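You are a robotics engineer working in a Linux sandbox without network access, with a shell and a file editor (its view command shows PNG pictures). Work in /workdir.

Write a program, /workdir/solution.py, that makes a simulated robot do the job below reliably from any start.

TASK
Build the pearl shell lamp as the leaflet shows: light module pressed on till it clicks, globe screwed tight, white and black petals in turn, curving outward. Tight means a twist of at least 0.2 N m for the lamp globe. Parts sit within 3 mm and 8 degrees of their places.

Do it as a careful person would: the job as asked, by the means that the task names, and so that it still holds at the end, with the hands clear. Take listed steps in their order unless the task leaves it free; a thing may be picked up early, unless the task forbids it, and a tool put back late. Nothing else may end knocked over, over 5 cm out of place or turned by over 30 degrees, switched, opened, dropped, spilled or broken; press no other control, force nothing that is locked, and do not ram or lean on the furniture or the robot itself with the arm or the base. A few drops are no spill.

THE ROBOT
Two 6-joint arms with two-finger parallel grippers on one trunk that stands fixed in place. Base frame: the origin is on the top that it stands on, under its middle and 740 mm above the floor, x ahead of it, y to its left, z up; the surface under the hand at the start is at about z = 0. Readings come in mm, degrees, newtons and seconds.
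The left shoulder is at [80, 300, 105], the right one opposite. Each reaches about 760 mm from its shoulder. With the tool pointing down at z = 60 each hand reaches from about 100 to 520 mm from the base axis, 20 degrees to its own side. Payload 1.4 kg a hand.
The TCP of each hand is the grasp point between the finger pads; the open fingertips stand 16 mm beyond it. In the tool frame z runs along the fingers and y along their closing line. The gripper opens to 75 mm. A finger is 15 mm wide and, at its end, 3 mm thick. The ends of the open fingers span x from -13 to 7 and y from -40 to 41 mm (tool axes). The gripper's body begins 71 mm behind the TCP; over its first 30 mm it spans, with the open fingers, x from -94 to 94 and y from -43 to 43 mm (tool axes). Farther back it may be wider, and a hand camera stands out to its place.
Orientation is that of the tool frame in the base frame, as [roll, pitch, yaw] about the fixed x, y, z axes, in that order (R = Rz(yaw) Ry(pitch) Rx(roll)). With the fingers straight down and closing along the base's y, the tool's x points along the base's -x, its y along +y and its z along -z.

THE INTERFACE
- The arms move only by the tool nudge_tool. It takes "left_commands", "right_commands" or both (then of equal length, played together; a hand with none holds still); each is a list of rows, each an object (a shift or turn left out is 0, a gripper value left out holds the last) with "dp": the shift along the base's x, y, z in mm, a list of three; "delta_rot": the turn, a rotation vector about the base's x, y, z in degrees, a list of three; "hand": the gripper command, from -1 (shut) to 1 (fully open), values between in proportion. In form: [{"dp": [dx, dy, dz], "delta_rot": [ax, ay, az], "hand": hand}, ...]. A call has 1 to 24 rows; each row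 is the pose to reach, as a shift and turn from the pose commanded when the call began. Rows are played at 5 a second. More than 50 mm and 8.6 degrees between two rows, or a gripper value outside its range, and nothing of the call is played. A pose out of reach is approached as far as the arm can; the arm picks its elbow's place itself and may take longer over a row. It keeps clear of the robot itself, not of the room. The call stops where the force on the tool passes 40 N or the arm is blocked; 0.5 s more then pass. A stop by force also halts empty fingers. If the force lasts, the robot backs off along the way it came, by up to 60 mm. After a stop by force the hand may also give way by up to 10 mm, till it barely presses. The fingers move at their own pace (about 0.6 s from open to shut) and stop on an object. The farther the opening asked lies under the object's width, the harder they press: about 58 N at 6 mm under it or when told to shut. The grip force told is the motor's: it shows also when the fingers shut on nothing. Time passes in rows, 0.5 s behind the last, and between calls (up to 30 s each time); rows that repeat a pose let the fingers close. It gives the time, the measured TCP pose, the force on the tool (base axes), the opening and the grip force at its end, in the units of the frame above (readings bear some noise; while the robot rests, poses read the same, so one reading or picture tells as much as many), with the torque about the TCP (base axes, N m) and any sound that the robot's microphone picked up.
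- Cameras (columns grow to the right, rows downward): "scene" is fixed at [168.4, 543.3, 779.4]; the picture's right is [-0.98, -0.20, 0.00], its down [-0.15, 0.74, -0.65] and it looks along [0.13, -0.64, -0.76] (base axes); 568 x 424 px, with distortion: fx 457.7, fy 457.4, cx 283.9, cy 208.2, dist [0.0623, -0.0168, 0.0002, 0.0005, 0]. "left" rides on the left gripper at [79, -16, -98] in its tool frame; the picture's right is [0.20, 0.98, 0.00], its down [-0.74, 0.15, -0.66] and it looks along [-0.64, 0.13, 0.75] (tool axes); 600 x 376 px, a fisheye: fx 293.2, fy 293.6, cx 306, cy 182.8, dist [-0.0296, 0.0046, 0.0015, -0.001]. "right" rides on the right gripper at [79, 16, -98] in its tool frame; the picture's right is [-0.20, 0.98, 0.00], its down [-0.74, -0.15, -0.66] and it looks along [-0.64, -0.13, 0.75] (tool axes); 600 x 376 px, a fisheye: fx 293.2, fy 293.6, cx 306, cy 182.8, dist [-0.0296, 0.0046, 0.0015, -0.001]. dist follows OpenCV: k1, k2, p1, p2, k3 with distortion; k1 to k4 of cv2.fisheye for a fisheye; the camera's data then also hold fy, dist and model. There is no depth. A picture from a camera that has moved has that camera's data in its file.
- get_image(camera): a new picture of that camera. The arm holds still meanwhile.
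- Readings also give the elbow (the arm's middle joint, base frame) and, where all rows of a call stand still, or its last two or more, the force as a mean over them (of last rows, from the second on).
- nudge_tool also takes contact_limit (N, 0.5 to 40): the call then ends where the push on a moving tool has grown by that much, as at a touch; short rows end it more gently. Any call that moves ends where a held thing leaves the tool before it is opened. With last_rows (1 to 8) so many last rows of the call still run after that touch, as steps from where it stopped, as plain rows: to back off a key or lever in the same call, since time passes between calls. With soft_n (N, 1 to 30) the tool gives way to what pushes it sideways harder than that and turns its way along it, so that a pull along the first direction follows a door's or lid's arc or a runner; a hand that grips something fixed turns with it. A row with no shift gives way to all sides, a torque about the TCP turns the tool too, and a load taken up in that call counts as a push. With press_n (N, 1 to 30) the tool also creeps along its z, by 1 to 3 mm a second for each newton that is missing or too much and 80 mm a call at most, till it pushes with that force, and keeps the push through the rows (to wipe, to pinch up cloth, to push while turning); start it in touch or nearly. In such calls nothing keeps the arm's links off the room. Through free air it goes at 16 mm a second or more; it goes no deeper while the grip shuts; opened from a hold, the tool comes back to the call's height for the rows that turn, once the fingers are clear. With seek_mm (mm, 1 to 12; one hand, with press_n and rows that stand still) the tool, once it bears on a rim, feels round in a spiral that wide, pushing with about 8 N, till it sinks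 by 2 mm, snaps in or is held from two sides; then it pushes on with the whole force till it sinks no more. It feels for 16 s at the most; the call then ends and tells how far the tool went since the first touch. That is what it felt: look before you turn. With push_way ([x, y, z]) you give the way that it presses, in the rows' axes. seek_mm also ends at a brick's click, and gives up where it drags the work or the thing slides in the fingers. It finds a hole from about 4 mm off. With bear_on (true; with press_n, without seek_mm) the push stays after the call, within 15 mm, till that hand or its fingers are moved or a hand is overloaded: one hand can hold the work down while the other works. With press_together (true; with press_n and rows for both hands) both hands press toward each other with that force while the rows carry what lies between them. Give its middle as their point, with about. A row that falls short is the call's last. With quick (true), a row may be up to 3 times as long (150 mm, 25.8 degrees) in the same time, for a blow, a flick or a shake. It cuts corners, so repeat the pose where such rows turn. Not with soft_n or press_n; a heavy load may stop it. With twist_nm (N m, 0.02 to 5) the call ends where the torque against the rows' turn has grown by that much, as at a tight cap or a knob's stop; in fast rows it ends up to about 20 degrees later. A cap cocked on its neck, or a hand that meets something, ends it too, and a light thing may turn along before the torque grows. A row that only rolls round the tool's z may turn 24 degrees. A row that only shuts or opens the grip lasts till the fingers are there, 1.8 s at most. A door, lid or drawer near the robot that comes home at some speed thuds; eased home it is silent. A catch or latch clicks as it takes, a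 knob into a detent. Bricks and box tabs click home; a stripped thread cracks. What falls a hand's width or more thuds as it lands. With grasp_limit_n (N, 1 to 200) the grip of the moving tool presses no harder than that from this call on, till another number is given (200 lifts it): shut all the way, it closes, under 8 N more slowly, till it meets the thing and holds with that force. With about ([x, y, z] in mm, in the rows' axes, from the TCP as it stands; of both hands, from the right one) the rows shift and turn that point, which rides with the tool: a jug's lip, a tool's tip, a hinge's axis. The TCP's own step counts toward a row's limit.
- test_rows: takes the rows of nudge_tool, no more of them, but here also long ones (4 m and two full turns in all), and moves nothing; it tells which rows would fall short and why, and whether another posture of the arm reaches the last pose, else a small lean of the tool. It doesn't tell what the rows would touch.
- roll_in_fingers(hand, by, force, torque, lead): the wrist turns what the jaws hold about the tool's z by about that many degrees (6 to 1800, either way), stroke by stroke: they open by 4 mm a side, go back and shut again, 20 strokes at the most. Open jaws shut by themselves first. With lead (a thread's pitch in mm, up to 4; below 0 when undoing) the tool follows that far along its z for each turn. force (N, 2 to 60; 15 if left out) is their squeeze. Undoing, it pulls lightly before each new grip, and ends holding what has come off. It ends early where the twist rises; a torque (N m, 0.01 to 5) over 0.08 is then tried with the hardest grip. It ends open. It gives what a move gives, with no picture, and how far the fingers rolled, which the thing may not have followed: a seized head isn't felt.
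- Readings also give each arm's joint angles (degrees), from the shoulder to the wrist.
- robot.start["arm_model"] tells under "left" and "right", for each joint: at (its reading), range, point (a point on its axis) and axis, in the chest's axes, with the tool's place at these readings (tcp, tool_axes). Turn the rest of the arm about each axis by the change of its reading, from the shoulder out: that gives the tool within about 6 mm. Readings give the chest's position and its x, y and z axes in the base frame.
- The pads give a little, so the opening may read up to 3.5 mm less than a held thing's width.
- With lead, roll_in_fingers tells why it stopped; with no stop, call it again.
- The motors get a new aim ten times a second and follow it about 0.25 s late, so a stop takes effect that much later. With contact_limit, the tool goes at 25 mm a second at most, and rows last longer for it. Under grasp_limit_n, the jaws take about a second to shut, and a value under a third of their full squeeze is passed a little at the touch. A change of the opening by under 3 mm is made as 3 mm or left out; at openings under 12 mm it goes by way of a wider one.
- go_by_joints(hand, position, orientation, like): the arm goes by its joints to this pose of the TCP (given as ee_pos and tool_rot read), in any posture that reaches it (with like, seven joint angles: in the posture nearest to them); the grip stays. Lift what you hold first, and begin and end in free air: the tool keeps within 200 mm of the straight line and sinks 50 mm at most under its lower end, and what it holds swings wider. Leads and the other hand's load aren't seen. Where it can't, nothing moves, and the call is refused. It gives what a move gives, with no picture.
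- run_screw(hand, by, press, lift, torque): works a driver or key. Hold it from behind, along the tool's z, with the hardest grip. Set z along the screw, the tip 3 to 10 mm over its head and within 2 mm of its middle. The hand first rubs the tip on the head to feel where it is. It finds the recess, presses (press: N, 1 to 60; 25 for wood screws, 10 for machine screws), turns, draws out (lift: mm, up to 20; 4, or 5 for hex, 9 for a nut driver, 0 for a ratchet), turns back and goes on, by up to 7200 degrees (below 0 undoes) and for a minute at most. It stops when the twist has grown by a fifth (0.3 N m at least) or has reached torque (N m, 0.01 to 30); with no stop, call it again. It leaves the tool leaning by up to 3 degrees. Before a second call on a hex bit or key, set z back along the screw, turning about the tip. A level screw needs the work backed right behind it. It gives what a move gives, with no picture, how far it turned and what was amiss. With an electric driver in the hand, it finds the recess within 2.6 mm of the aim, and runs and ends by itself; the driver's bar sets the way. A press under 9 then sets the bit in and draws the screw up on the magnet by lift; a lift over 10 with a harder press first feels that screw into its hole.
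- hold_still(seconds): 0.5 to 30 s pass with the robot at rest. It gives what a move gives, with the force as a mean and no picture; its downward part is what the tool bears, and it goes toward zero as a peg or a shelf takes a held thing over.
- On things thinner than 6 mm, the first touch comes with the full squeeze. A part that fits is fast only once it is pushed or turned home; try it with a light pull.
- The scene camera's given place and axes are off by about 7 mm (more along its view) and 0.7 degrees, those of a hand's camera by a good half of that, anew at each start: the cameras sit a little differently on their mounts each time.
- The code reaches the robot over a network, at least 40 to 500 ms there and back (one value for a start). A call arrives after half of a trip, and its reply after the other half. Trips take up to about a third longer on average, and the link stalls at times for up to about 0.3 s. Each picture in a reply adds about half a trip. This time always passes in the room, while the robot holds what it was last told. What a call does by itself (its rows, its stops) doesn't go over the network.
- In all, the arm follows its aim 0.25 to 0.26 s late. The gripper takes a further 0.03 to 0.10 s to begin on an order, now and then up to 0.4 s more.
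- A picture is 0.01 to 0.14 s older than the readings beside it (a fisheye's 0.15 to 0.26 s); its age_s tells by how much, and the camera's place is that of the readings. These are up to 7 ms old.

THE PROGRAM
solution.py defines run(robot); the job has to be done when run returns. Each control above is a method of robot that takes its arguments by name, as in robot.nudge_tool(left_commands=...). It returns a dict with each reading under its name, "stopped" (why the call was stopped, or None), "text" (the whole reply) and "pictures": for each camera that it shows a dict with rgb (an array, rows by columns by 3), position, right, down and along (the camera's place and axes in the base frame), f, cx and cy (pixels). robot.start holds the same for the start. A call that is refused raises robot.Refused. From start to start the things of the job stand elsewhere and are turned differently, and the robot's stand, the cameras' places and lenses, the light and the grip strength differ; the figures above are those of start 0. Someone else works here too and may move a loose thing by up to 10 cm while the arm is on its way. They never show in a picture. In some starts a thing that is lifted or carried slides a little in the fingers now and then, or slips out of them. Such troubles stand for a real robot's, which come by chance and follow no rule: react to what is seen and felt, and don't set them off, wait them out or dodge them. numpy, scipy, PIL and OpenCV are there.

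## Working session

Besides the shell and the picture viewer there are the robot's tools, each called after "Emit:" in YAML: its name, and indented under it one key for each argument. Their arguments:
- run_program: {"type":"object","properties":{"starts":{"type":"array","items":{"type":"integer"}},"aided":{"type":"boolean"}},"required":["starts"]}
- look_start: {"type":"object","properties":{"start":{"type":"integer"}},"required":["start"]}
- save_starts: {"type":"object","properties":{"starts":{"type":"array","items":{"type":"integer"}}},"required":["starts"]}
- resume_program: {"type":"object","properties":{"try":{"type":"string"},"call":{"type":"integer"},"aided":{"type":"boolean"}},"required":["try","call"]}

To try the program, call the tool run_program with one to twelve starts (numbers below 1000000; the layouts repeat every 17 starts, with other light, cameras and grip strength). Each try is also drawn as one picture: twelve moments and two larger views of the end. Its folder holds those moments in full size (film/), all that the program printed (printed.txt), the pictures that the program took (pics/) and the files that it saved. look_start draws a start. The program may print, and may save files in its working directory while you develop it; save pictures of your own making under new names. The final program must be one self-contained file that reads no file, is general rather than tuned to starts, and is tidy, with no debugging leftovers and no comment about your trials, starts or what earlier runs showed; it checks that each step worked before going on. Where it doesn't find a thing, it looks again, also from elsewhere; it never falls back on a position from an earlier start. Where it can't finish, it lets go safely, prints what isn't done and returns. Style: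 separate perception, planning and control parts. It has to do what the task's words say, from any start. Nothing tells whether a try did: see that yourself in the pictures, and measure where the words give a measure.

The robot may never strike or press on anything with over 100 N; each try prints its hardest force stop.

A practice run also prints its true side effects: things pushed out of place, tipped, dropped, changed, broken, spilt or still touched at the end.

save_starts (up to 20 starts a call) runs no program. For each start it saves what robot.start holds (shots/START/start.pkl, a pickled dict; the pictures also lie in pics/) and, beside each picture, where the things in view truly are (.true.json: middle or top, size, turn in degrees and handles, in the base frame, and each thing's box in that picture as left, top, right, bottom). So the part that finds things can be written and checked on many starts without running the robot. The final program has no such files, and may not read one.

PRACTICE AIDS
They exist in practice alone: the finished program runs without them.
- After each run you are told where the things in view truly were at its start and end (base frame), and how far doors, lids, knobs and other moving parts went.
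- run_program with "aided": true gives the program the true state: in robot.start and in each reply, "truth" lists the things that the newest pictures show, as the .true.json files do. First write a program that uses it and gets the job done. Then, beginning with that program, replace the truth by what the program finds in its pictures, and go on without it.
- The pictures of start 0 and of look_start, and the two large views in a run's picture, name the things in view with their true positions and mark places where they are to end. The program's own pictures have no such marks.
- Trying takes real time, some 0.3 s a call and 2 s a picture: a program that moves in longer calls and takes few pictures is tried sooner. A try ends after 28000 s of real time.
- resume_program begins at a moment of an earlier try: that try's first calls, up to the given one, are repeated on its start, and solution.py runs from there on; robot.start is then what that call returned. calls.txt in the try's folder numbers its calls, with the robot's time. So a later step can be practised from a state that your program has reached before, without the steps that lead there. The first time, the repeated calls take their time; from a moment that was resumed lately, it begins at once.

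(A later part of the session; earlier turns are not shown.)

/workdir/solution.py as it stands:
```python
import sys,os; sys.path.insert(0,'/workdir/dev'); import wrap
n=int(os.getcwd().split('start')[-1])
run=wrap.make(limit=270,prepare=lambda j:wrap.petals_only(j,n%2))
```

```bash
cd /workdir; cat src/40_control.py; cat dev/wrap.py; cat dev/o.sh
```

```text
# ======================================================================================
# CONTROL: moving a hand, and the skills built on that
# ======================================================================================

ROWS_PER_CALL, ROW_SHIFT, ROW_TURN = 24, 40.0, 7.4
FRICTION = np.array([0.04, 0.14, 0.03, 0.38, 0.38, 0.38])  # how far each joint trails its aim
STIFFNESS = np.array([350.0, 350, 350, 18, 14, 12])  # of the joints, in N m per radian
HARDEST_GRIP = 200
TWIST = 0.3  # in N m beyond the twist of the free thread


class Trouble(Exception):
    """A step has not gone as planned."""


class Stopped(Trouble):
    """A move has ended early."""


class Hand:
    """One arm with its gripper and its camera. Tool poses are true ones; joint angles are readings."""

    def __init__(self, robot, arm, heard):
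        self.robot, self.arm, self.side = robot, arm, arm.side
        self.read(robot.start)
        self.aim, self.bias, self.opening, self.heard = self.joints, np.zeros(6), OPEN, heard

    def read(self, reply):
        self.joints = inverse_kinematics(self.arm.sign, read_pose(reply, self.side))
        self.gap = reply[self.side + "_finger_gap"]
        self.twist = reply[self.side + "_moment"][2]

    @property
    def tool(self):
        return self.arm.tool(self.joints)

    def poses(self, joints):
        return link_poses(self.arm.sign, joints)[-1]

    def play(self, rows, **options):
        """Runs through rows of joint angles, with more rows between those that lie far apart."""
        if not np.isfinite(rows).all():
            raise Trouble(f"the {self.side} arm is too short for a move")
        filled = []
        for start, end in zip([self.aim, *rows], rows):
            poses = self.poses(np.linspace(start, end, 9))
            steps = difference(poses[1:], poses[:-1])
            count = 8 * max(norm(steps[:, :3], axis=1).max() / ROW_SHIFT, norm(steps[:, 3:], axis=1).max() / ROW_TURN)
            filled += list(np.linspace(start, end, int(count) + 2)[1:])
        for chunk in np.array_split(np.array(filled), -(-len(filled) // ROWS_PER_CALL)):
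            commands = [{"dp": step[:3].tolist(), "delta_rot": step[3:].tolist(), "hand": 2 * self.opening / OPEN - 1}
                        for step in difference(self.poses(chunk), self.poses(self.aim))]
            reply = self.robot.nudge_tool(**{self.side + "_commands": commands}, **options)
            self.read(reply)
            self.heard += re.findall("snap|pop|thud|crack", str(reply.get("heard")))
            if reply["stopped"] or "out of reach" in reply["text"]:
                self.aim = self.joints
                raise Stopped(f"the {self.side} arm stopped: {reply['stopped'] or 'out of reach'}")
            self.aim = chunk[-1]

    def deflection(self, joints, point, force):
        """How far the joints have to be aimed beyond their places to push on a point of the tool with a force."""
        tools = self.arm.tool(joints + np.r_[np.zeros((1, 6)), 0.01 * np.eye(6)])
        points = apply(tools, [apply(inv(tools[0]), point)])[:, 0]
        return np.degrees((points[1:] - points[0]) / 1000 / np.radians(0.01) @ force / STIFFNESS)

    def glide(self, tool, pace=15.0, hold=3, push=None):
        """Goes straight to a tool pose; push is a point and the force to put on it there."""
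        goal = self.arm.joints_for(tool)
        if not joint_margin(goal) > -1:
            raise Trouble(f"the {self.side} arm can't reach its goal")
        start, end = self.poses([self.joints, goal])
        step = difference(end, start)
        count = int(max(norm(step[:3]) / pace, norm(step[3:]) / min(pace, 6))) + 1
        shares = np.minimum(np.arange(1, count + hold + 1) / count, 1)
        rows = inverse_kinematics(self.arm.sign, stepped(start, shares[:, None] * step))
        lead = FRICTION * np.clip((goal - self.joints) / 0.1, -1, 1)
        self.play(rows + lead + self.bias + (self.deflection(goal, *push) if push else 0))

    def settle(self, tool, tries=3):
        """Comes to rest in free air at a pose, and learns how far the arm sags there."""
        for _ in range(tries):
            self.glide(tool)
            if norm(difference(tool, self.tool) * [1, 1, 0.6, 1.5, 1.5, 1]) < 1.3:
                break
            self.bias = self.bias + 0.4 * (self.arm.joints_for(tool) - self.joints)

    def open(self, gap):
        self.opening = float(min(gap, OPEN))
        self.play([self.aim] * 3)

    def shut(self, force):
        """Shuts the fingers and waits till they rest."""
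        self.opening = 0.0
        for rows in (5, 2, 2, 2):
            before = self.gap
            self.play([self.aim] * rows, grasp_limit_n=force)
            if abs(self.gap - before) < 0.3:
                break

    def fingers_in(self, view):
        return [(finger, inv(view.pose) @ self.tool) for finger in finger_shapes(self.gap)]

    def picture(self):
        return View(self.arm, self.robot.get_image(camera=self.side)["pictures"][self.side], self.gap)

    def look(self):
        view = self.picture()
        view.mask_fingers()
        view.even_light()
        return view


def insert(hand, load, mouth, entry):
    """Sets a held part into its seat; mouth is its pose as it begins to enter. Tells how deep it went."""
    grasp = inv(load.pose)

    def place():
        return (inv(mouth) @ hand.tool @ load.pose)[:3, 3]

    def go(goal, force, share=1.0, pace=2.0):
        pose = entry.pose(mouth, goal, share)
        hand.glide(pose @ grasp, pace, push=(pose[:3, 3], mouth[:3, :3] @ force))

    hand.settle(entry.pose(mouth, entry.landing + 7 * UP) @ grasp)
    go(entry.landing, np.zeros(3))
    way, pull = np.sign(entry.drag[0]), 0.0
    for step in range(10):
        before = place()
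        if before[2] < -entry.caught or way * before[0] > 7 or pull > 3 and before[2] < 2 - entry.caught:
            break
        go(before + np.r_[entry.drag * [step > 0, 1], -1.5], np.array([way * pull, entry.drag[1], -1.5]))
        if step > 0 and way * (place() - before)[0] < 1:
            pull = min(pull + 1.2, 6)
    go(place() - 3 * UP, -UP, 0)
    stalls = 0
    while place()[2] > 0.7 - entry.depth and stalls < 1 + (place()[2] < -entry.caught):
        before = place()
        go(before * [1, 1, 0] + max(before[2] - 5, -entry.depth - 1) * UP, -(1 + 2 * stalls) * UP, 0)
        stalls += place()[2] > before[2] - 1
    return -place()[2]


def plant(hand, load, mouth, entry, look):
    """Sets a held petal into its slot, with a look after each move. Tells how deep it went."""
    mirror = np.array([np.sign(entry.drag[0]), 1, 1])

    def place():
        return (inv(mouth) @ hand.tool @ load.pose)[:3, 3] * mirror

    def go(goal, force=(0, 0, 0), share=1.0):
        pose = entry.pose(mouth, mirror * goal, share)
        hand.glide(pose @ inv(load.pose), 2.0, push=(pose[:3, 3], mouth[:3, :3] @ (mirror * force)))
        look()

    landing = entry.landing * mirror
    for _ in range(3):
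        hand.settle(entry.pose(mouth, entry.landing + 6 * UP) @ inv(load.pose), tries=2)
        look()
        if norm(place() - landing - 6 * UP) < 2:
            break
    for low in (0.5, -1.5):
        go(landing + low * UP)
        if place()[2] < 2.2:
            break
    pull = np.array([0, 1.5])
    for step in range(9):
        before = place()
        if before[2] < -entry.caught:
            break
        if before[0] > 3 or before[1] < -2.5:
            return 0.0
        at_wall = before[1] < 0.8 and step > 0
        go(before + [1.5 * at_wall, -1.5, -1.5 + at_wall * (step % 2)], (pull[0], -pull[1], -1.2))
        if at_wall:
            pull = np.array([min(pull[0] + 1.2 * (place()[0] < before[0] + 1), 3.6), 1.0])
        elif place()[1] > before[1] - 0.7:
            pull[1] = min(pull[1] + 1, 3.5)
    go(place() - 3 * UP, -UP, 0)
    stalls = 0
    while place()[2] > 0.7 - entry.depth and stalls < 1 + 2 * (place()[2] < -1.5):
        before = place()
        go(before * [1, 1, 0] + max(before[2] - 5, -entry.depth - 1) * UP, -(1 + 1.5 * stalls) * UP, 0)
        stalls += place()[2] > before[2] - 1
    return -place()[2]


def press(hand, tool):
    """Presses down with the fingertips, harder and harder, till something clicks."""
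    tip, earlier = apply(tool, -FINGERTIP[:3, 3]), len(hand.heard)
    hand.settle(shift(z=6) @ tool)
    hand.glide(tool, pace=2)
    for force in range(8, 50, 5):
        hand.glide(shift(z=-0.4 * force) @ tool, push=(tip, -force * UP))
        if "snap" in hand.heard[earlier:]:
            break
    hand.glide(shift(z=10) @ tool, pace=8)


def turn_stroke(hand, stroke, force, split=1):
    """Grips at the first of these tool poses, turns through them, lets go and comes back.

    Gives the share of the stroke that was turned, and whether the twist rose; split slows it by so many times.
    """
    rows = hand.arm.joints_for(shift(z=np.linspace(0, -len(stroke) / 10, len(stroke))) @ stroke) + hand.bias
    hand.glide(stroke[0])
    hand.shut(force)
    held = abs(hand.gap - ROUND_PARTS["globe"][0]) < 5
    try:
        if held:
            hand.play(np.concatenate([np.linspace(a, b, split + 1)[1:] for a, b in zip(rows, rows[1:])]), twist_nm=TWIST)
        resisted = held and -hand.twist > TWIST + 0.1
    except Stopped:
        resisted = True
    reached = norm(rows - hand.joints, axis=1).argmin()
    hand.open(OPEN)
    hand.play(rows[reached::-1])
    if not held:
        raise Trouble("the globe is not between the fingers")
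    return reached / (len(rows) - 1), resisted
"""dev harness: traces the job, stores checkpoints and views; solution.py = 'from wrap import *'"""
import sys,pickle,time,contextlib,traceback,os,re,glob,copy,json
sys.path.insert(0,'/workdir/dev')
import lamp
from lamp import *
NAME={'lamp base':'base','lamp battery':'battery','light module':'module','lamp globe':'globe','white shell petal':'white petal','black shell petal':'black petal'}
class Log:
    def __init__(s,robot,n=0): s.r=robot; s.start=robot.start; s.Refused=robot.Refused; s.n=n; s.log=[]; s.t=0; s.last=robot.start; s.pic=0; s.truth=robot.start.get('truth',[])
    def __getattr__(s,name):
        f=getattr(s.r,name)
        def g(**k):
            r=f(**k); s.n+=1; s.t=r.get('time_s',s.t); s.truth=r.get('truth') or s.truth
            lite={a:b for a,b in r.items() if a not in('pictures',)}
            if name=='get_image':
                s.pic+=1; p=r['pictures'][k['camera']]; lite['pic']={a:b for a,b in p.items() if a!='rgb'}; os.makedirs('v',exist_ok=True); cv2.imwrite(f'v/{s.n}.png',p['rgb'][...,::-1]); s.lastpic=s.n
            else: s.last=r
            if r.get('heard'): print(f'   [{s.n}] heard',r['heard'])
            s.log.append((s.n,name,k,lite)); return r
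        return g
R=None; EV=[]
def f1(x): return np.array2string(np.asarray(x,float),precision=1,suppress_small=True,max_line_width=200).replace('  ',' ').replace('  ',' ')
def near(kind,p):
    T=[t for t in R.truth if NAME.get(t['name'])==kind]
    if not T: return None
    t=min(T,key=lambda t:norm(np.array(t['centre'])-p)); return t
def cen(kind,pose): return apply(pose,[0,13.5,49] if is_petal(kind) else [0,0,{'base':31,'battery':20,'module':12,'globe':39}[kind]])
def tr(kind,pose):
    c=cen(kind,pose); t=near(kind,c)
    return '' if t is None else f"truth {t['centre']} tilt {t['tilt']} err {f1(c-t['centre'])} dtilt {angle_between(pose[:3,2],UP)-t['tilt']:.1f}"
def hook(owner,name,after=None,before=None):
    f=getattr(owner,name)
    def g(*a,**k):
        c=before(*a,**k) if before else None
        r=f(*a,**k)
        if after: after(r,c,*a,**k)
        return r
    setattr(owner,name,g)
def say(*a): print(f'[{R.n} {R.t:.0f}s]',*a,flush=True)
def strip(job):
    j=copy.copy(job); j.__dict__.pop("stages",None); j.hands={h:copy.copy(x) for h,x in job.hands.items()}
    for x in j.hands.values(): x.robot=None
    return j
Camera.__getstate__=lambda s:{**s.__dict__,'grid':None,'field':None}
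def _set(s,d): s.__dict__.update(d); s.grid=s.rays(np.stack(np.meshgrid(np.arange(600),np.arange(376)),-1)).astype(np.float32); s.field=((s.grid[...,2]>.56)&(np.arange(376)<290)[:,None]).astype(np.uint8)*255
Camera.__setstate__=_set
LAST=[]
def install():
    def ck(job,action):
        os.makedirs('ck',exist_ok=True); pickle.dump(strip(job),open(f'ck/{R.n}.pkl','wb'))
        if R.n>LIMIT[0] or STOP[0](job): raise SystemExit
    hook(Job,'advance',before=ck)
    hook(Job,'survey',after=lambda r,c,j:say('survey: base',f1(j.world.base.pose[:2,3]),'missing',j.world.missing()))
    hook(Job,'search',before=lambda j,k,n=None:say('search',k,n is not None and f1(n)))
    hook(Job,'pick',before=lambda j,t,s:say('PICK',t.kind,s.side,f'cost {s.cost:.1f} w {s.grasp.width} open {s.grasp.opening} gc {s.grasp.cost:.1f} at',f1(t.middle),'down',f1(angle_between(s.tool[:3,2],-UP))))
    hook(Job,'hand_over',before=lambda j,h,s:say('PASS',f'cost {s.cost:.1f}',f1(s.pose[:3,3])))
    hook(Job,'lay',before=lambda j,s:say('LAY',s.side,f'cost {s.cost:.1f}',f1(s.pose[:3,3])))
    hook(Job,'fit',before=lambda j,s:say('FIT',s.side,f'cost {s.cost:.1f}',f1(s.pose[:3,3]),'down',f1(angle_between(s.tool[:3,2],-UP))))
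    hook(Job,'press_module',before=lambda j:say('PRESS'),after=lambda r,c,j:say('  clicked',j.clicked))
    hook(Job,'screw_globe',before=lambda j:say('SCREW'),after=lambda r,c,j:say('  tight',j.tight))
    hook(Job,'take',before=lambda j,h,k,g,p:say('  take',tr(k,p)),after=lambda r,c,j,h,k,g,p:say('  gap',h.gap,'slip',f1(unscrew(r.pose@g.tool))))
    hook(World,'sight_lamp',after=lambda r,c,w,v:say('  lamp',r is not None,'slots',LAST[-1].marks,'seen %.2f m %.2f'%(LAST[-1].seen,LAST[-1].match),tr('base',r) if r is not None else ''))
    hook(World,'sight_fitted',after=lambda r,c,w,v,t:say('  fitted',t.kind,r is not None and f1(unscrew(r)),'seen %.2f m %.2f'%(LAST[-1].seen,LAST[-1].match),tr(t.kind,t.pose)))
    hook(lamp,'vantage',after=lambda r,c,room,tool,*a:say('  vantage',f1(difference(r,tool)[:3])) if norm(difference(r,tool))>1 else 0)
    def sg(r,c,view,shape,expected,doubt,others=(),wobble=None):
        LAST.append(r); del LAST[:-9]
    hook(lamp,'sight',after=sg)
    def rf0(l,view,camera,*a): LAST.clear(); return copy.copy(l)
    def rf(r,c,l,view,camera,others=(),wobble=(.3,.1)):
        b=max(LAST,key=lambda f:f.quality); EV.append(dict(k='load',n=R.lastpic,before=c,after=copy.copy(l),camera=camera,others=others,wobble=wobble,side=view.arm.side,gap=view.gap))
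        say('  load','own' if not others else 'other',r,len(LAST),'seen %.2f q %.2f'%(b.seen,b.quality),'step',f1(unscrew(inv(c.pose)@l.pose)),'sd',f1(np.sqrt(np.diag(l.doubt))),tr(l.kind,view.pose@inv(camera)@l.pose))
    hook(Load,'refine',after=rf,before=rf0)
    def ws(r,c,w,view,thing,doubt,**k):
        if R.n>45: EV.append(dict(k='thing',n=getattr(view,'n',0),kind=thing.kind,before=inv(view.pose)@thing.pose,after=r.pose,doubt=doubt,side=view.arm.side,gap=view.gap,seen=r.seen,match=r.match,slots=r.marks))
    hook(World,'sight',after=ws)
    hook(Hand,'picture',after=lambda r,c,h:setattr(r,'n',R.n))
    def ins0(hand,load,mouth,entry,*a):
        P=[]; g=hand.glide
        def gl(*a,**k): g(*a,**k); P.append((inv(mouth)@hand.tool@load.pose)[:3,3])
        hand.glide=gl; return P
    def ins(r,P,hand,*a): del hand.glide; say('  insert',f1(r),' '.join(f1(p) for p in P),R.last[hand.side+'_ft_force'])
    hook(lamp,'turn_stroke',after=lambda r,c,h,s,f,split=1:say('  stroke',len(s),'tilt %.0f'%angle_between(s[0][:3,2],-UP),f1(r),'twist',[x[3].get(h.side+'_moment') for x in R.log[-4:] if 'twist_nm' in x[2]],[x[3].get('stopped') for x in R.log[-4:] if 'twist_nm' in x[2]]))
    hook(lamp,'insert',after=ins,before=ins0)
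    hook(Job,'fit_petal',before=lambda j,s:(say('FITP',s.side,f'cost {s.cost:.1f}',f1(s.pose[:3,3]),'az %.0f'%heading(s.pose[:,1]),'down',f1(angle_between(s.tool[:3,2],-UP))),G.update(step=s,toured=False,mouth=s.pose@shift(z=14),hand=j.hands[s.side])))
    hook(lamp,'watch_posts',after=lambda r,c,*a:G.update(posts=r))
    def fo(r,c,l,view,camera,others):
        b=LAST[-1]; h=G['hand']; M=inv(G['mouth'])@h.tool; d=(M@camera)[:3,3]
        EV.append(dict(k='load',n=view.n,before=c,after=copy.copy(l),camera=camera,others=others,side=view.arm.side,gap=view.gap,M=M,follow=True,tag=G.get('tag')))
        eye='%.0f/%.0f/%.0f'%(wrapped(heading(d)-90),90-angle_between(d,UP),norm(d)); new=norm(d-G.get('d',0))>5; G['d']=d; i1=lambda x:','.join('%.0f'%v for v in x); d1=lambda x:','.join('%.1f'%v for v in x)
        say(G.get('tag') or '','' if r else 'MISS','m%.0f'%(100*b.match),'eye '+eye+' s%.2f'%b.seen if new else '',G.pop('cmd',''),'at',d1((M@l.pose)[:3,3]),'r',i1(unscrew(M@l.pose)[3:]),'st',d1(((M@l.pose)-(M@c.pose))[:3,3]),'Fz %.0f'%R.last[h.side+'_ft_force'][2],'err'+tr(l.kind,h.tool@l.pose).split('err')[-1] if new else '')
    hook(Load,'follow',after=fo,before=lambda l,*a:copy.copy(l))
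    def tour(hand,load,mouth,entry,look):
        if G['toured'] or not G.get('tour'): return
        G['toured']=True; job=G['job']; w=job.hands[other_side(hand.side)]; J,D,Wo=G['posts']; world=job.world
        hand.settle(entry.pose(mouth,entry.landing+6*UP)@inv(load.pose),tries=2); look(); ch=[0]
        for k in range(G['tour']):
            ch.append(int(np.argmax(np.sqrt(Wo)*np.min([angle_between(D,D[c]) for c in ch],0))))
            try:
                job.travel(w.side,J[ch[-1]]); w.play([w.aim]*3); v=w.look(); L=world.sight_lamp(v)
                if L is None: continue
                cam=world.base.pose@inv(L)@v.pose
                others=[(t.shape,inv(cam)@t.pose) for t in [world.base]+world.fitted]+[(f,inv(cam)@hand.tool) for f in finger_shapes(hand.gap)]
                l=copy.copy(load); l.doubt=l.doubt+covariance([2,2,2,1.5,1.5,1.5],shift(z=30)); G['tag']='T%.1f'%Wo[ch[-1]]; l.follow(v,inv(hand.tool)@cam,others); G['tag']=None
            except Trouble as t: say('tour',t)
        job.travel(w.side,J[0]); w.play([w.aim]*3)
    def gl0(h,tool,pace=15.,hold=3,push=None):
        if push and 'mouth' in G: G['cmd']='go '+','.join('%.1f'%v for v in apply(inv(G['mouth']),push[0]))+' F '+','.join('%.1f'%v for v in G['mouth'][:3,:3].T@push[1])
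    hook(Hand,'glide',before=gl0)
    hook(lamp,'plant',before=tour,after=lambda r,c,*a:say('  planted',f1(r)))
G={}
LIMIT=[10**9]; STOP=[lambda job:False]
def make(resume=None,limit=10**9,stop=None,prepare=None):
    LIMIT[0]=limit
    if stop: STOP[0]=stop
    def run(robot):
        global R
        R=Log(robot); install(); job=None; t0=time.process_time()
        with open('out.txt','w') as f, contextlib.redirect_stdout(f):
            try:
                if resume:
                    job=pickle.load(open(f'/workdir/runs/{resume[0]}/ck/{resume[1]}.pkl','rb')); R.n=resume[1]
                    for h in job.hands.values(): h.robot=R; h.__dict__.pop('glide',None)
                else: job=Job(R)
                G['job']=job
                if prepare: prepare(job)
                job.run()
            except SystemExit: say('stopped by harness')
            except BaseException: traceback.print_exc(file=f)
            finally:
                say('END cpu %.0f'%(time.process_time()-t0)); pickle.dump(dict(log=R.log,ev=EV,arms=job.world.arms),open('log.pkl','wb'))
        L=open('out.txt').read().splitlines(); print(sum('Trying' in l for l in L),'troubles;',' | '.join(L[-2:])[-200:])
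    return run
def petals_only(job,skip_white=False):
    job.survey(); W=job.world; b=W.base.pose
    for k,z in(('battery',40),('module',62),('globe',44)): W.things.append(Thing(k,b@shift(z=z),seat=shift(z=z)))
    job.heard.append('snap'); job.tight=True
    if skip_white:
        st=job.stages; job.stages=lambda:[s for s in st() if 'white' not in s[0]]
#!/bin/bash
# o.sh run [from-call] [n lines] [width]
grep -v "^   \[" /workdir/runs/$1*/out.txt | sed -E "s/\{'name': 'lamp globe', 'centre': (\[[^]]*\]).*'yaw': ([-0-9.]*).*/\1 \2/; s/ sd \[[^]]*\]//; s/; the commanded pose is now the measured one//; s/truth \[[^]]*\] //" | awk -v f=${2:-0} '/^\[[0-9]+ /{n=substr($1,2)+0} n>=f' | cut -c1-${4:-260} | awk '{k=substr($0,index($0,"]")+1); if(k!=p1 && k!=p2) print; p2=p1; p1=k}' | head -${3:-60}
```

```bash
cd /workdir; cat src/35_routes.py
```

```text
# ---- grasps and routes ----

APPROACH = 65.0  # how far before a grasp the hand stops to look
HOVER = 14.0  # how far above its seat's mouth a part is held for the last look
STANDOFF = 22.0  # the same for a petal, at which the other hand looks
PAD = shift(1, 0, -8)  # from the middle of the pads to the tool
PINCH_SLOPE = 25.0
PETAL_HOLDS = [  # where a petal can be taken edge to edge, its width there, and how much that is disliked
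    (shift(z=7), 15.0, 0), (shift(0, 0.4, 25) @ turn("x", -3), 28.0, 3), (shift(0, 8, 62) @ turn("x", -21), 41.5, 4)]
ROUND_PARTS = {  # the width, the opening to take it with, and the heights at which the pads may hold it
    "battery": (27.0, 46, (33.0, 9.0)), "module": (35.5, 54, (15.0, 7.0)), "globe": (56.5, OPEN, (47.0, 31.0))}
FINGERTIP = shift(0, 0, -16)
MODULE_TOP, GLOBE_HOLD = 87.0, 93.0  # the heights on the lamp at which the module is pressed and the globe is turned
GLOBE_LOOSE, GLOBE_TIGHT = 53.0, 44.0  # the height of the globe's foot before and after it is screwed down
STROKE_STEP, STROKE_MOST = 6.0, 144.0
LAY_COST = 12.0
SEATS = {  # the height of each round part's foot where it begins to enter and where it is let go, and its lean
    "battery": (SOCKET_TOP, BASE_TOP, 12.0), "module": (80.0, SOCKET_TOP, -10.0), "globe": (86.0, 58.0, -6.0)}


@dataclass(eq=False)
class Grasp:
    """The tool's pose in a part's frame, the fingers' gap before and after, and how much it is disliked.

    Where the squeeze turns the part square with the pads, squared is the tool's pose after that.
    """

    tool: np.ndarray
    opening: float
    width: float
    cost: float = 0.0
    squared: np.ndarray = None


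@dataclass(eq=False)
class Step:
    """One action with a part: pick, pass (to the other hand), lay (down) or fit (into the lamp)."""

    action: str
    side: str
    grasp: Grasp
    pose: np.ndarray
    cost: float
    seat: np.ndarray = None

    @property
    def tool(self):
        return self.pose @ self.grasp.tool


@lru_cache(maxsize=None)
def round_grasps(kind):
    """Grasps across the diameter, from the top (tilt 0) round to the bottom."""
    width, opening, heights = ROUND_PARTS[kind]
    return [Grasp(shift(z=height) @ turn("x", 180) @ turn("y", tilt) @ PAD, opening, width,
                  min(abs(wrapped(tilt, 180 if kind != "globe" else 90)), 45) / 30)
            for height in heights for tilt in range(-180, 180, 15)]


@lru_cache(maxsize=None)
def edge_grasps():
    """Grasps across a petal's tab, or else its blade, from either face, leaning along it and, if need be, askew."""
    grasps = []
    for (place, width, worse), face, flip, lean, (depth, low), (roll, askew), (room, tight) in itertools.product(
            PETAL_HOLDS, (1, -1), (0, 180), range(-45, 61, 15), ((6.5, 0), (4, 0.4), (2.2, 1.5), (1.2, 3)),
            ((0, 0), (12, 0), (-12, 0), (0, 20), (0, -20), (24, 0), (-24, 0)), ((19, 0), (10, 0.7))):
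        if worse and (askew or abs(roll) > 12) or not worse and depth < 2:
            continue
        square = turn("z", -90 * face) @ turn("y", 90) @ turn("z", 180) @ turn("y", lean) @ turn("z", flip)
        square = square @ shift(z=depth - 16)
        cost = worse + abs(lean) / 60 + low + (roll / 12) ** 2 + abs(askew) / 10 + tight + flip / 300
        grasps.append(Grasp(place @ turn("z", roll) @ turn("y", askew) @ square, width + room, width, cost,
                            place @ square))
    return grasps


@lru_cache(maxsize=None)
def pinch_grasps():
    """Grasps on both faces of a petal's blade, from its tip and swung to either side."""
    along = shift(0, 12.4, 72) @ turn("x", 180 - PINCH_SLOPE)
    return [Grasp(along @ turn("y", swing) @ turn("z", flip) @ PAD, 36, 3.8, (swing / 40) ** 2)
            for swing in range(-75, 76, 15) for flip in (0, 180)]


def part_turns(kind):
    """The turns about its own axis that leave a part looking the same."""
    return turn("z", np.zeros(1) if is_petal(kind) else np.arange(0.0, 360, 15))


def slot_pose(base, slot):
    """The pose of a petal in a slot, its hollow side outward."""
    return base @ turn("z", 60.0 * slot - 90) @ shift(0, SLOT_RING, BASE_TOP - TAB_DEPTH)


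@dataclass
class Entry:
    """How a part finds its seat: it leans, lands short of the mouth on its lowest edge, and is dragged in along x.

    Once it is caught so deep, it is set upright and lowered to its full depth.
    """

    lean: np.ndarray
    landing: np.ndarray
    drag: np.ndarray
    caught: float
    depth: float

    def pose(self, mouth, place, share=1.0):
        return mouth @ shift(*place) @ screw(np.r_[0, 0, 0, share * self.lean])


def entry_for(kind, grasp):
    """The drag leads away from the wrist. A peg leans into it, a cap leans back."""
    way = -1.0 if apply(grasp.tool, inv(WRIST_TO_TOOL)[:3, 3])[0] > 0 else 1.0
    if is_petal(kind):
        return Entry(np.array([13, 12 * way, 0]), np.array([-2.5 * way, 2.2, 0]), np.array([1.5 * way, -1.5]), 2.5, TAB_DEPTH)
    mouth, rest, lean = SEATS[kind]
    return Entry(np.array([0, lean * way, 0]), np.array([-2.5 * way, 0, 0]), np.array([1.5 * way, 0]), 5.0, mouth - rest)


def best_steps(action, side, grasps, poses, costs, seat=None):
    """For each grasp, the step with its cheapest pose; costs has a row for each pose."""
    return [Step(action, side, grasp, poses[column.argmin()], column.min() + grasp.cost, seat)
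            for grasp, column in zip(grasps, costs.reshape(len(poses), -1).T) if column.min() < np.inf]


def tools_for(poses, grasps):
    return (poses[:, None] @ np.array([grasp.tool for grasp in grasps])).reshape(-1, 4, 4)


def pick_steps(room, kind, pose, grasps=None, action="pick"):
    """The ways in which one hand can take a part that lies at this pose, or lay it there."""
    if grasps is None:
        grasps = edge_grasps() if is_petal(kind) else round_grasps(kind)
    poses = pose @ part_turns(kind)
    tools, openings = tools_for(poses, grasps), np.tile([grasp.opening for grasp in grasps], len(poses))
    costs = np.full(len(tools), np.inf)
    down = (tools[:, 2, 2] < -0.3) & (abs(tools[:, 2, 1]) < 0.6)
    costs[down] = room.costs([(station[down], openings[down]) for station in (
        tools, tools @ shift(z=-12), tools @ shift(z=-30), tools @ shift(z=-APPROACH), shift(z=45) @ tools)])
    return best_steps(action, room.side, grasps, poses, costs + 1.5 * (1 + tools[:, 2, 2]) + abs(tools[:, 2, 1]))


def fit_steps(room, kind, seat, grasps=None):
    """The ways in which one hand can set a part into its seat and leave it there."""
    if grasps is None:
        grasps = pinch_grasps() if is_petal(kind) else round_grasps(kind)
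    poses = seat @ part_turns(kind)
    tools = tools_for(poses, grasps)
    widths = np.tile([round(grasp.width) for grasp in grasps], len(poses))
    loose = np.minimum(widths + 20, OPEN)
    entries = [entry_for(kind, grasp) for grasp in grasps]
    entering = (poses[:, None] @ np.array([entry.pose(shift(z=entry.depth), entry.landing) @ grasp.tool
                                           for entry, grasp in zip(entries, grasps)])).reshape(-1, 4, 4)
    stations = [(shift(z=2) @ tools, loose), (entering, widths), (shift(z=HOVER + 10) @ entering, widths),
                (tools @ shift(z=-25), loose), (tools @ shift(z=-50), loose)]
    blind = ((entering @ room.arm.mount)[:, 2, 3] < 110) & (not is_petal(kind))
    end_on = np.tile([kind == "globe" and angle_between((grasp.tool @ room.arm.mount)[:3, 3] - 40 * UP, UP) < 22
                      for grasp in grasps], len(poses))
    costs = room.costs(stations, 1.0) + 3 * (1 + tools[:, 2, 2]) + 6 * blind + 3 * end_on
    return best_steps("fit", room.side, grasps, poses, costs, seat)


def hands_apart(side, grasp, other_grasp):
    """The gap between two hands on one part, while the second comes and the first leaves."""
    gaps = []
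    for back, other_back in ((0, 0), (0, 25), (0, APPROACH), (25, 0), (APPROACH, 0)):
        giver = placed(grasp.tool @ shift(z=-back), hand_balls(side, round(min(grasp.width + 16, OPEN))))
        taker = hand_balls(other_side(side), round(other_grasp.opening))
        gaps.append(gap_between(placed(other_grasp.tool @ shift(z=-other_back), taker), giver))
    return min(gaps)


class Planner:
    """Chooses the next step that brings a part nearer to one of its seats."""

    def __init__(self, world, kind, seats):
        self.world, self.kind, self.seats = world, kind, seats
        self.rooms = {side: Room(world, side, world.things) for side in SIDES}
        self.fits = {side: sorted((step for seat, extra in seats for step in self.priced(side, seat, extra)),
                                  key=lambda step: step.cost) for side in SIDES}

    def priced(self, side, seat, extra, grasps=None):
        steps = fit_steps(self.rooms[side], self.kind, seat, grasps)
        for step in steps:
            step.cost += extra
        return steps

    def from_table(self, pose, rooms=None, may_lay=True):
        """The best way to pick up a part; its cost includes all that has to follow."""
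        picks = [step for room in (rooms or self.rooms).values() for step in pick_steps(room, self.kind, pose)]
        ranked = []
        for pick in picks:
            direct = [fit.cost for fit in self.fits[pick.side] if fit.grasp is pick.grasp]
            passed = [fit.cost + 4 for fit in self.fits[other_side(pick.side)][:1]]
            ranked.append((pick.cost + min(direct + passed + [20]), len(ranked), pick))
        best = None
        for hope, _, pick in sorted(ranked)[:40 if may_lay else 3]:
            if best is not None and hope > best.cost - 0.7:
                break
            onward = self.from_hand(pick.side, pick.grasp, pick.pose if may_lay else None, quick=True)
            if onward is not None and (best is None or pick.cost + onward.cost < best.cost):
                best = Step("pick", pick.side, pick.grasp, pick.pose, pick.cost + onward.cost)
        return best

    def from_hand(self, side, grasp, lay_like=None, quick=False):
        """The best next step for a part in a hand; it may be laid down if a resting pose is given."""
        steps = []
        if not is_petal(self.kind) or grasp.width < 10:
            steps += [step for seat, extra in self.seats for step in self.priced(side, seat, extra, [grasp])]
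        if not any(step.cost < 8 for step in steps):
            steps += self.passes(side, grasp)
        if lay_like is not None and not any(step.cost < 20 for step in steps):
            steps += [Step("lay", side, grasp, None, 20)] if quick else self.lay_steps(side, grasp, lay_like)
        return min(steps, key=lambda step: step.cost, default=None)

    def passes(self, side, grasp):
        """The hand-over after which the other hand can fit the part best."""
        options = []
        for fit in self.fits[other_side(side)][:12]:
            for spin in turn("z", np.zeros(1) if is_petal(self.kind) else np.array([90.0, 270.0])):
                taking = Grasp(spin @ fit.grasp.tool, fit.grasp.opening, fit.grasp.width)
                gap = hands_apart(side, grasp, taking)
                if gap > 5:
                    options.append((fit.cost + 2 + 10 / gap, len(options), taking))
        best = None
        for cost, _, taking in sorted(options)[:6]:
            if best is None or cost < best.cost - 2:
                pose, strain = self.meeting(side, grasp, taking)
                if pose is not None and (best is None or cost + strain < best.cost):
                    best = Step("pass", other_side(side), taking, pose, cost + strain)
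        return [best] if best else []

    def meeting(self, side, grasp, taking):
        """A pose of the part in the air at which both hands can hold it, and how strained that is."""
        random, count = np.random.default_rng(0), 2500
        sign, other = SIDES[side], other_side(side)
        tools = (turn("z", -sign * random.uniform(0, 130, count)) @ turn("y", random.uniform(85, 180, count))
                 @ turn("z", random.uniform(0, 360, count)))
        poses = tools @ inv(grasp.tool)
        poses[:, :3, 3] = random.uniform([200, -130, 120], [400, 130, 280], (count, 3))
        stations = {hand: [poses @ hold.tool @ shift(z=-back) for back in (0, APPROACH + 10)]
                    for hand, hold in ((side, grasp), (other, taking))}
        joints = {hand: [self.world.arms[hand].joints_for(tools) for tools in stations[hand]] for hand in stations}
        margin = np.min([joint_margin(q) for hand in joints for q in joints[hand]], 0)
        gaze = sum(np.maximum((stations[hand][0] @ self.world.arms[hand].mount)[:, 2, :3] @ [0, -0.45, 1] + 0.7, 0)
                   for hand in stations)
        wary = sum(self.rooms[hand].wariness(joints[hand][0]) for hand in joints)
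        hope = 12 / np.maximum(margin, 0.1) + gaze + wary + poses[:, 2, 3] / 300
        for index in np.argsort(hope)[:25]:
            if margin[index] < 6:
                continue
            bodies, clear = [], True
            for hand, hold in ((side, grasp), (other, taking)):
                ends = np.array([q[index] for q in joints[hand]])
                load = placed(inv(hold.tool), part_balls(self.kind))
                clear = clear and self.rooms[hand].clearance(ends, hold.opening, load).min() > 25
                bodies.append(arm_balls(self.world.arms[hand], Posture(ends[0], hold.opening)))
            if clear and all(gap_between(np.concatenate(one[:2]), np.concatenate(two)) > 15
                             for one, two in (bodies, bodies[::-1])):
                return poses[index], hope[index]
        return None, np.inf

    def lay_steps(self, side, grasp, like):
        """The free places at which to lay a part so that it can be taken on from there."""
        options = []
        for lay in itertools.islice(lay_places(self.rooms[side], self.kind, grasp, like), 40):
            things = self.world.things + [Thing(self.kind, lay.pose)]
            onward = self.from_table(lay.pose, {hand: Room(self.world, hand, things) for hand in SIDES}, False)
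            if onward is not None:
                options.append(Step("lay", side, grasp, lay.pose, 8 + lay.cost + onward.cost))
            if len(options) >= 4:
                break
        return options


def resting_poses(kind):
    """The poses, about the origin, in which a part rests steadily on the table."""
    if is_petal(kind):
        return [shift(0, 50) @ rest for rest in PETAL_RESTS[:2]]
    shape = SHAPES[kind]
    lying = shift(-shape.middle[2], 0, shape.points[:, 0].max()) @ turn("y", 90)
    return [np.eye(4), lying] + [shift(z=2 * shape.middle[2]) @ turn("x", 180)] * (kind != "globe")


def lay_places(room, kind, grasp, like=None):
    """Steps that lay a held part on a free place, the middle of the table first, and if told, as it lay before."""
    random, count, shape = np.random.default_rng(1), 400, SHAPES[kind]
    rests = resting_poses(kind)
    if like is not None:
        axis = 1 if is_petal(kind) else 2
        rests = [min(rests, key=lambda rest: abs(rest[2, axis] - like[2, axis]))]
    places = random.uniform([130, -330, 0], [430, 330, 0], (count, 3))
    poses = shift(*places.T) @ turn("z", random.uniform(0, 360, count)) @ np.array(rests)[np.arange(count) % len(rests)]
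    space = room.cloud.query(apply(poses, shape.points[::3]).reshape(-1, 3))[0].reshape(count, -1).min(1)
    space = np.minimum(space, gap_between(placed(poses, part_balls(kind)), BODY_BALLS))
    for index in np.argsort(abs(places[:, 1]) + abs(places[:, 0] - 250) / 2):
        if space[index] > 30:
            yield from pick_steps(room, kind, poses[index], [grasp], "lay")


def petal_matches(world, kind, slots, things):
    """Pairs the loose petals of one colour with slots; gives the total cost and the pairs, easiest petal first."""
    petals, rooms = world.loose(kind), [Room(world, side, things) for side in SIDES]
    picks = np.array([[least_cost(pick_steps(room, kind, petal.pose)) for room in rooms] for petal in petals])
    fits = np.array([[least_cost(fit_steps(room, kind, slot_pose(world.base.pose, slot))) for room in rooms]
                     for slot in slots])
    costs = (picks[:, None, :, None] + fits[None, :, None, :] + LAY_COST * np.eye(2)).min((2, 3))
    pairs = sorted(zip(*linear_sum_assignment(costs)), key=lambda pair: picks[pair[0]].min())
    return sum(costs[pair] for pair in pairs), [(petals[petal], slots[slot]) for petal, slot in pairs]


def least_cost(steps):
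    return min((step.cost for step in steps), default=40.0)


def white_slots(world):
    """The three alternate slots for the white petals that leave the easiest job."""
    def cost(first):
        whites = [Thing("white petal", slot_pose(world.base.pose, slot)) for slot in range(first, 6, 2)]
        return (petal_matches(world, "white petal", range(first, 6, 2), world.things)[0]
                + petal_matches(world, "black petal", range(1 - first, 6, 2), world.things + whites)[0])

    return list(range(min((0, 1), key=cost), 6, 2))


def top_tools(room, centre, tilts, gaps, back=APPROACH):
    """Tool poses all round a point on the lamp's axis, clockwise, for each tilt, and the cost of each."""
    tools = (centre @ turn("z", np.arange(0, -360, -STROKE_STEP)) @ turn("x", 180)
             @ turn("y", np.array(tilts, float)[:, None]))
    flat = tools.reshape(-1, 4, 4)
    return tools, room.costs([(flat @ gaps[0], gaps[1]), (flat @ shift(z=-back), gaps[1])]).reshape(len(tilts), -1)


def press_step(world, sides):
    """The hand and the tool pose with which the shut fingers best press on the module's top."""
    options = []
    for side in sides:
        tilts = range(-40, 41, 10)
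        tools, costs = top_tools(Room(world, side, world.things), world.base.pose @ shift(z=MODULE_TOP + 5), tilts,
                                 (FINGERTIP, 0))
        costs += np.abs(tilts)[:, None] / 10
        options.append((costs.min(), side, tools.reshape(-1, 4, 4)[costs.argmin()]))
    cost, side, tool = min(options, key=lambda option: option[0])
    return (side, shift(z=-5) @ tool @ FINGERTIP) if cost < np.inf else None


def screw_stroke(world):
    """The hand and the tool poses of the longest and most upright clockwise stroke round the globe."""
    options = []
    for side in SIDES:
        room, tilts = Room(world, side, world.things), range(-60, 61, 15)
        tools, costs = top_tools(room, world.base.pose @ shift(z=GLOBE_HOLD), tilts, (PAD, OPEN), 20)
        for tilt, ring, ring_costs in zip(tilts, tools @ PAD, costs):
            joints = room.arm.joints_for(ring)
            smooth = (ring_costs < 3.5) & (abs(joints - np.roll(joints, 1, 0)).max(1) < 4 * STROKE_STEP)
            for first in np.flatnonzero(smooth & (room.costs([(ring @ shift(z=-APPROACH), OPEN)]) < np.inf)):
                run = (first + np.arange(int(STROKE_MOST / STROKE_STEP) + 1)) % len(ring)
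                run = run[np.cumprod(smooth[run]) > 0]
                if len(run) > 3:
                    options.append((60 / len(run) + abs(tilt) / 10 + ring_costs[run].mean(), side, ring[run]))
    return min(options, key=lambda option: option[0])[1:] if options else None


def vantage(room, tool, posture, load=None, slot=None):
    """The tool pose near this one from which the camera sees enough of the open slots, and above all the given one."""
    world, arm = room.world, room.arm
    steps = np.array(list(itertools.product((0, -20, 20, -45, 45), (0, -25, 25), (0, 20, 45))), float)
    tools = shift(z=steps[:, 2]) @ tool @ shift(steps[:, 0], steps[:, 1])
    joints = arm.joints_for(tools)
    usable = np.flatnonzero(joint_margin(joints) > 3)
    if not len(usable):
        return tool
    room_left = np.minimum(*(room.clearance(q, posture.gap, posture.load)
                             for q in (joints[usable], (joints[usable] + joints[usable[0]]) / 2)))
    slots = np.array(world.open_slots)
    corners = np.concatenate([apply(slot_pose(world.base.pose, k), oblong(-11, 11, -6, 6, TAB_DEPTH)) for k in slots])
    held = [(finger, np.eye(4)) for finger in finger_shapes(posture.gap)]
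    held += [(SHAPES[load.kind], load.pose)] if load else []

    def worth(index):
        camera = tools[index] @ arm.mount
        seen = sample(arm.camera.field, arm.camera.project(apply(inv(camera), corners))[None])[0] == 255
        for shape, pose in [(s, tools[index] @ p) for s, p in held] + [(t.shape, t.pose) for t in world.fitted]:
            seen &= ~shape.hides((inv(pose) @ camera)[:3, 3], apply(inv(pose), corners))
        seen = seen.reshape(-1, 4).all(1) * (camera[2, 3] > 90)
        return np.interp(seen.sum(), (0, 2, 3, 4), (0, 2, 2.7, 3)) + 3 * seen[slots == slot].sum()

    usable = usable[room_left >= min(room_left[0], 10)]
    return tools[max(usable, key=lambda index: worth(index) - norm(steps[index]) / 45)]


def viewpoints(room, point, posture, count):
    """Joint angles, unlike each other, from which a hand's camera sees a point well."""
    random, tries = np.random.default_rng(2), 1500
    bearing = heading(point - [60, 300 * room.arm.sign, 0]) + random.uniform(-60, 60, tries)
    tools = (turn("z", bearing) @ turn("y", 180 - random.uniform(0, 70, tries))
             @ turn("z", random.uniform(-110, 110, tries)))
    distance = random.uniform(220, 380, tries)
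    tools = shift(*point) @ tools @ shift(*(distance[:, None] * unit(np.array([0.5, 0, -1])) - [79, 0, -98]).T)
    joints = room.arm.joints_for(tools)
    usable = np.flatnonzero(joint_margin(joints) > 6)
    joints = joints[usable[np.argsort((distance + 200 * tools[:, 2, 2])[usable])][:60]]
    if len(joints):
        joints = joints[room.clearance(joints, posture.gap, posture.load) > 25]
    chosen = list(joints[:1])
    while 0 < len(chosen) < min(count, len(joints)):
        chosen.append(joints[cdist(joints, chosen).min(1).argmax()])
    return chosen


def in_sight(eye, points, balls):
    """Which points no ball hides."""
    rays, offsets = points - eye, balls[:, :3] - eye
    along = unit(rays) @ offsets.T
    nearest = np.clip(along, 0, norm(rays, axis=1, keepdims=True))
    return (np.sum(offsets ** 2, 1) - 2 * nearest * along + nearest ** 2 > balls[:, 3] ** 2).all(1)


def watch_posts(room, kind, mouth, petal, holder):
    """Joint angles from which the free hand's camera sees a slot and the foot of a petal over it, with their worth.

    holder are the balls of the other arm in the postures that it will have, the first with the petal at this pose.
    """
    world, arm = room.world, room.arm
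    random, tries, target = np.random.default_rng(3), 12000, mouth[:3, 3] + 15 * UP
    bearing = heading(target - [60, 300 * arm.sign, 0]) + random.uniform(-90, 90, tries)
    tools = (turn("z", bearing) @ turn("y", 180 - random.uniform(-10, 85, tries))
             @ turn("z", random.uniform(-115, 115, tries)))
    rays = unit(random.uniform([-0.55, -0.6, 1], [-0.35, 0.6, 1], (tries, 3))) * random.uniform(170, 360, (tries, 1))
    tools = shift(*target) @ tools @ shift(*(-rays - arm.mount[:3, 3]).T)
    joints, eyes = arm.joints_for(tools), (tools @ arm.mount)[:, :3, 3]
    usable = np.flatnonzero((joint_margin(joints) > 6) & (abs(angle_between(eyes - target, UP) - 48) < 22))[:1500]
    usable = np.concatenate([
        chunk[(gap_between(np.concatenate(arm_balls(arm, Posture(joints[chunk], 0)), 1), np.concatenate(holder)) > 28)
              & (room.clearance(joints[chunk], 0) > 20)] for chunk in np.array_split(usable, len(usable) // 50 + 1)])
    rim = apply(petal, [(way * half, y, z) for z, half, y in PETAL_SECTIONS[:7] for way in (1, -1)])
    slots = apply(world.base.pose @ turn("z", 60.0 * np.array(world.open_slots)), [[SLOT_RING, 0, BASE_TOP]])[:, 0]
    points = np.r_[rim, apply(mouth, oblong(-9, 9, -4, 4, 0)), slots]
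    tip = part_balls(kind)[part_balls(kind)[:, 2] > 68]
    things = np.concatenate([placed(t.pose, part_balls(t.kind)) for t in world.fitted] + [placed(petal, tip)])
    blockers = np.r_[things + [0, 0, 0, 4], holder[0]]

    def worth(index):
        eye, tool = eyes[index], tools[index]
        seen = in_sight(eye, points, np.r_[blockers, placed(tool, hand_balls(arm.side, 0)[:-3])])
        seen &= sample(arm.camera.field, arm.camera.project(apply(inv(tool @ arm.mount), points))[None])[0] == 255
        behind = rim + (rim - eye) * (BASE_TOP - rim[:, 2:]) / (rim - eye)[:, 2:] - world.base.pose[:3, 3]
        clear = np.where((norm(behind[:, :2], axis=1) < 78) | (kind == "black petal"), 1, 0.5)
        slot = seen[14:18].all() + 0.15 * min(seen[18:].sum(), 3) + 0.1
        _, facing, along = unit(eye - target) @ petal[:3, :3]
        return (np.mean(seen[:14] * clear) * slot * (1 - along ** 2) * min(0.2 + 2 * abs(facing), 1)
                * 200 / norm(eye - target))

    worths = np.array([worth(index) for index in usable]) / (1 + room.wariness(joints[usable]))
    best = np.argsort(-worths)
    return joints[usable[best]], unit(eyes[usable[best]] - target), worths[best]
```

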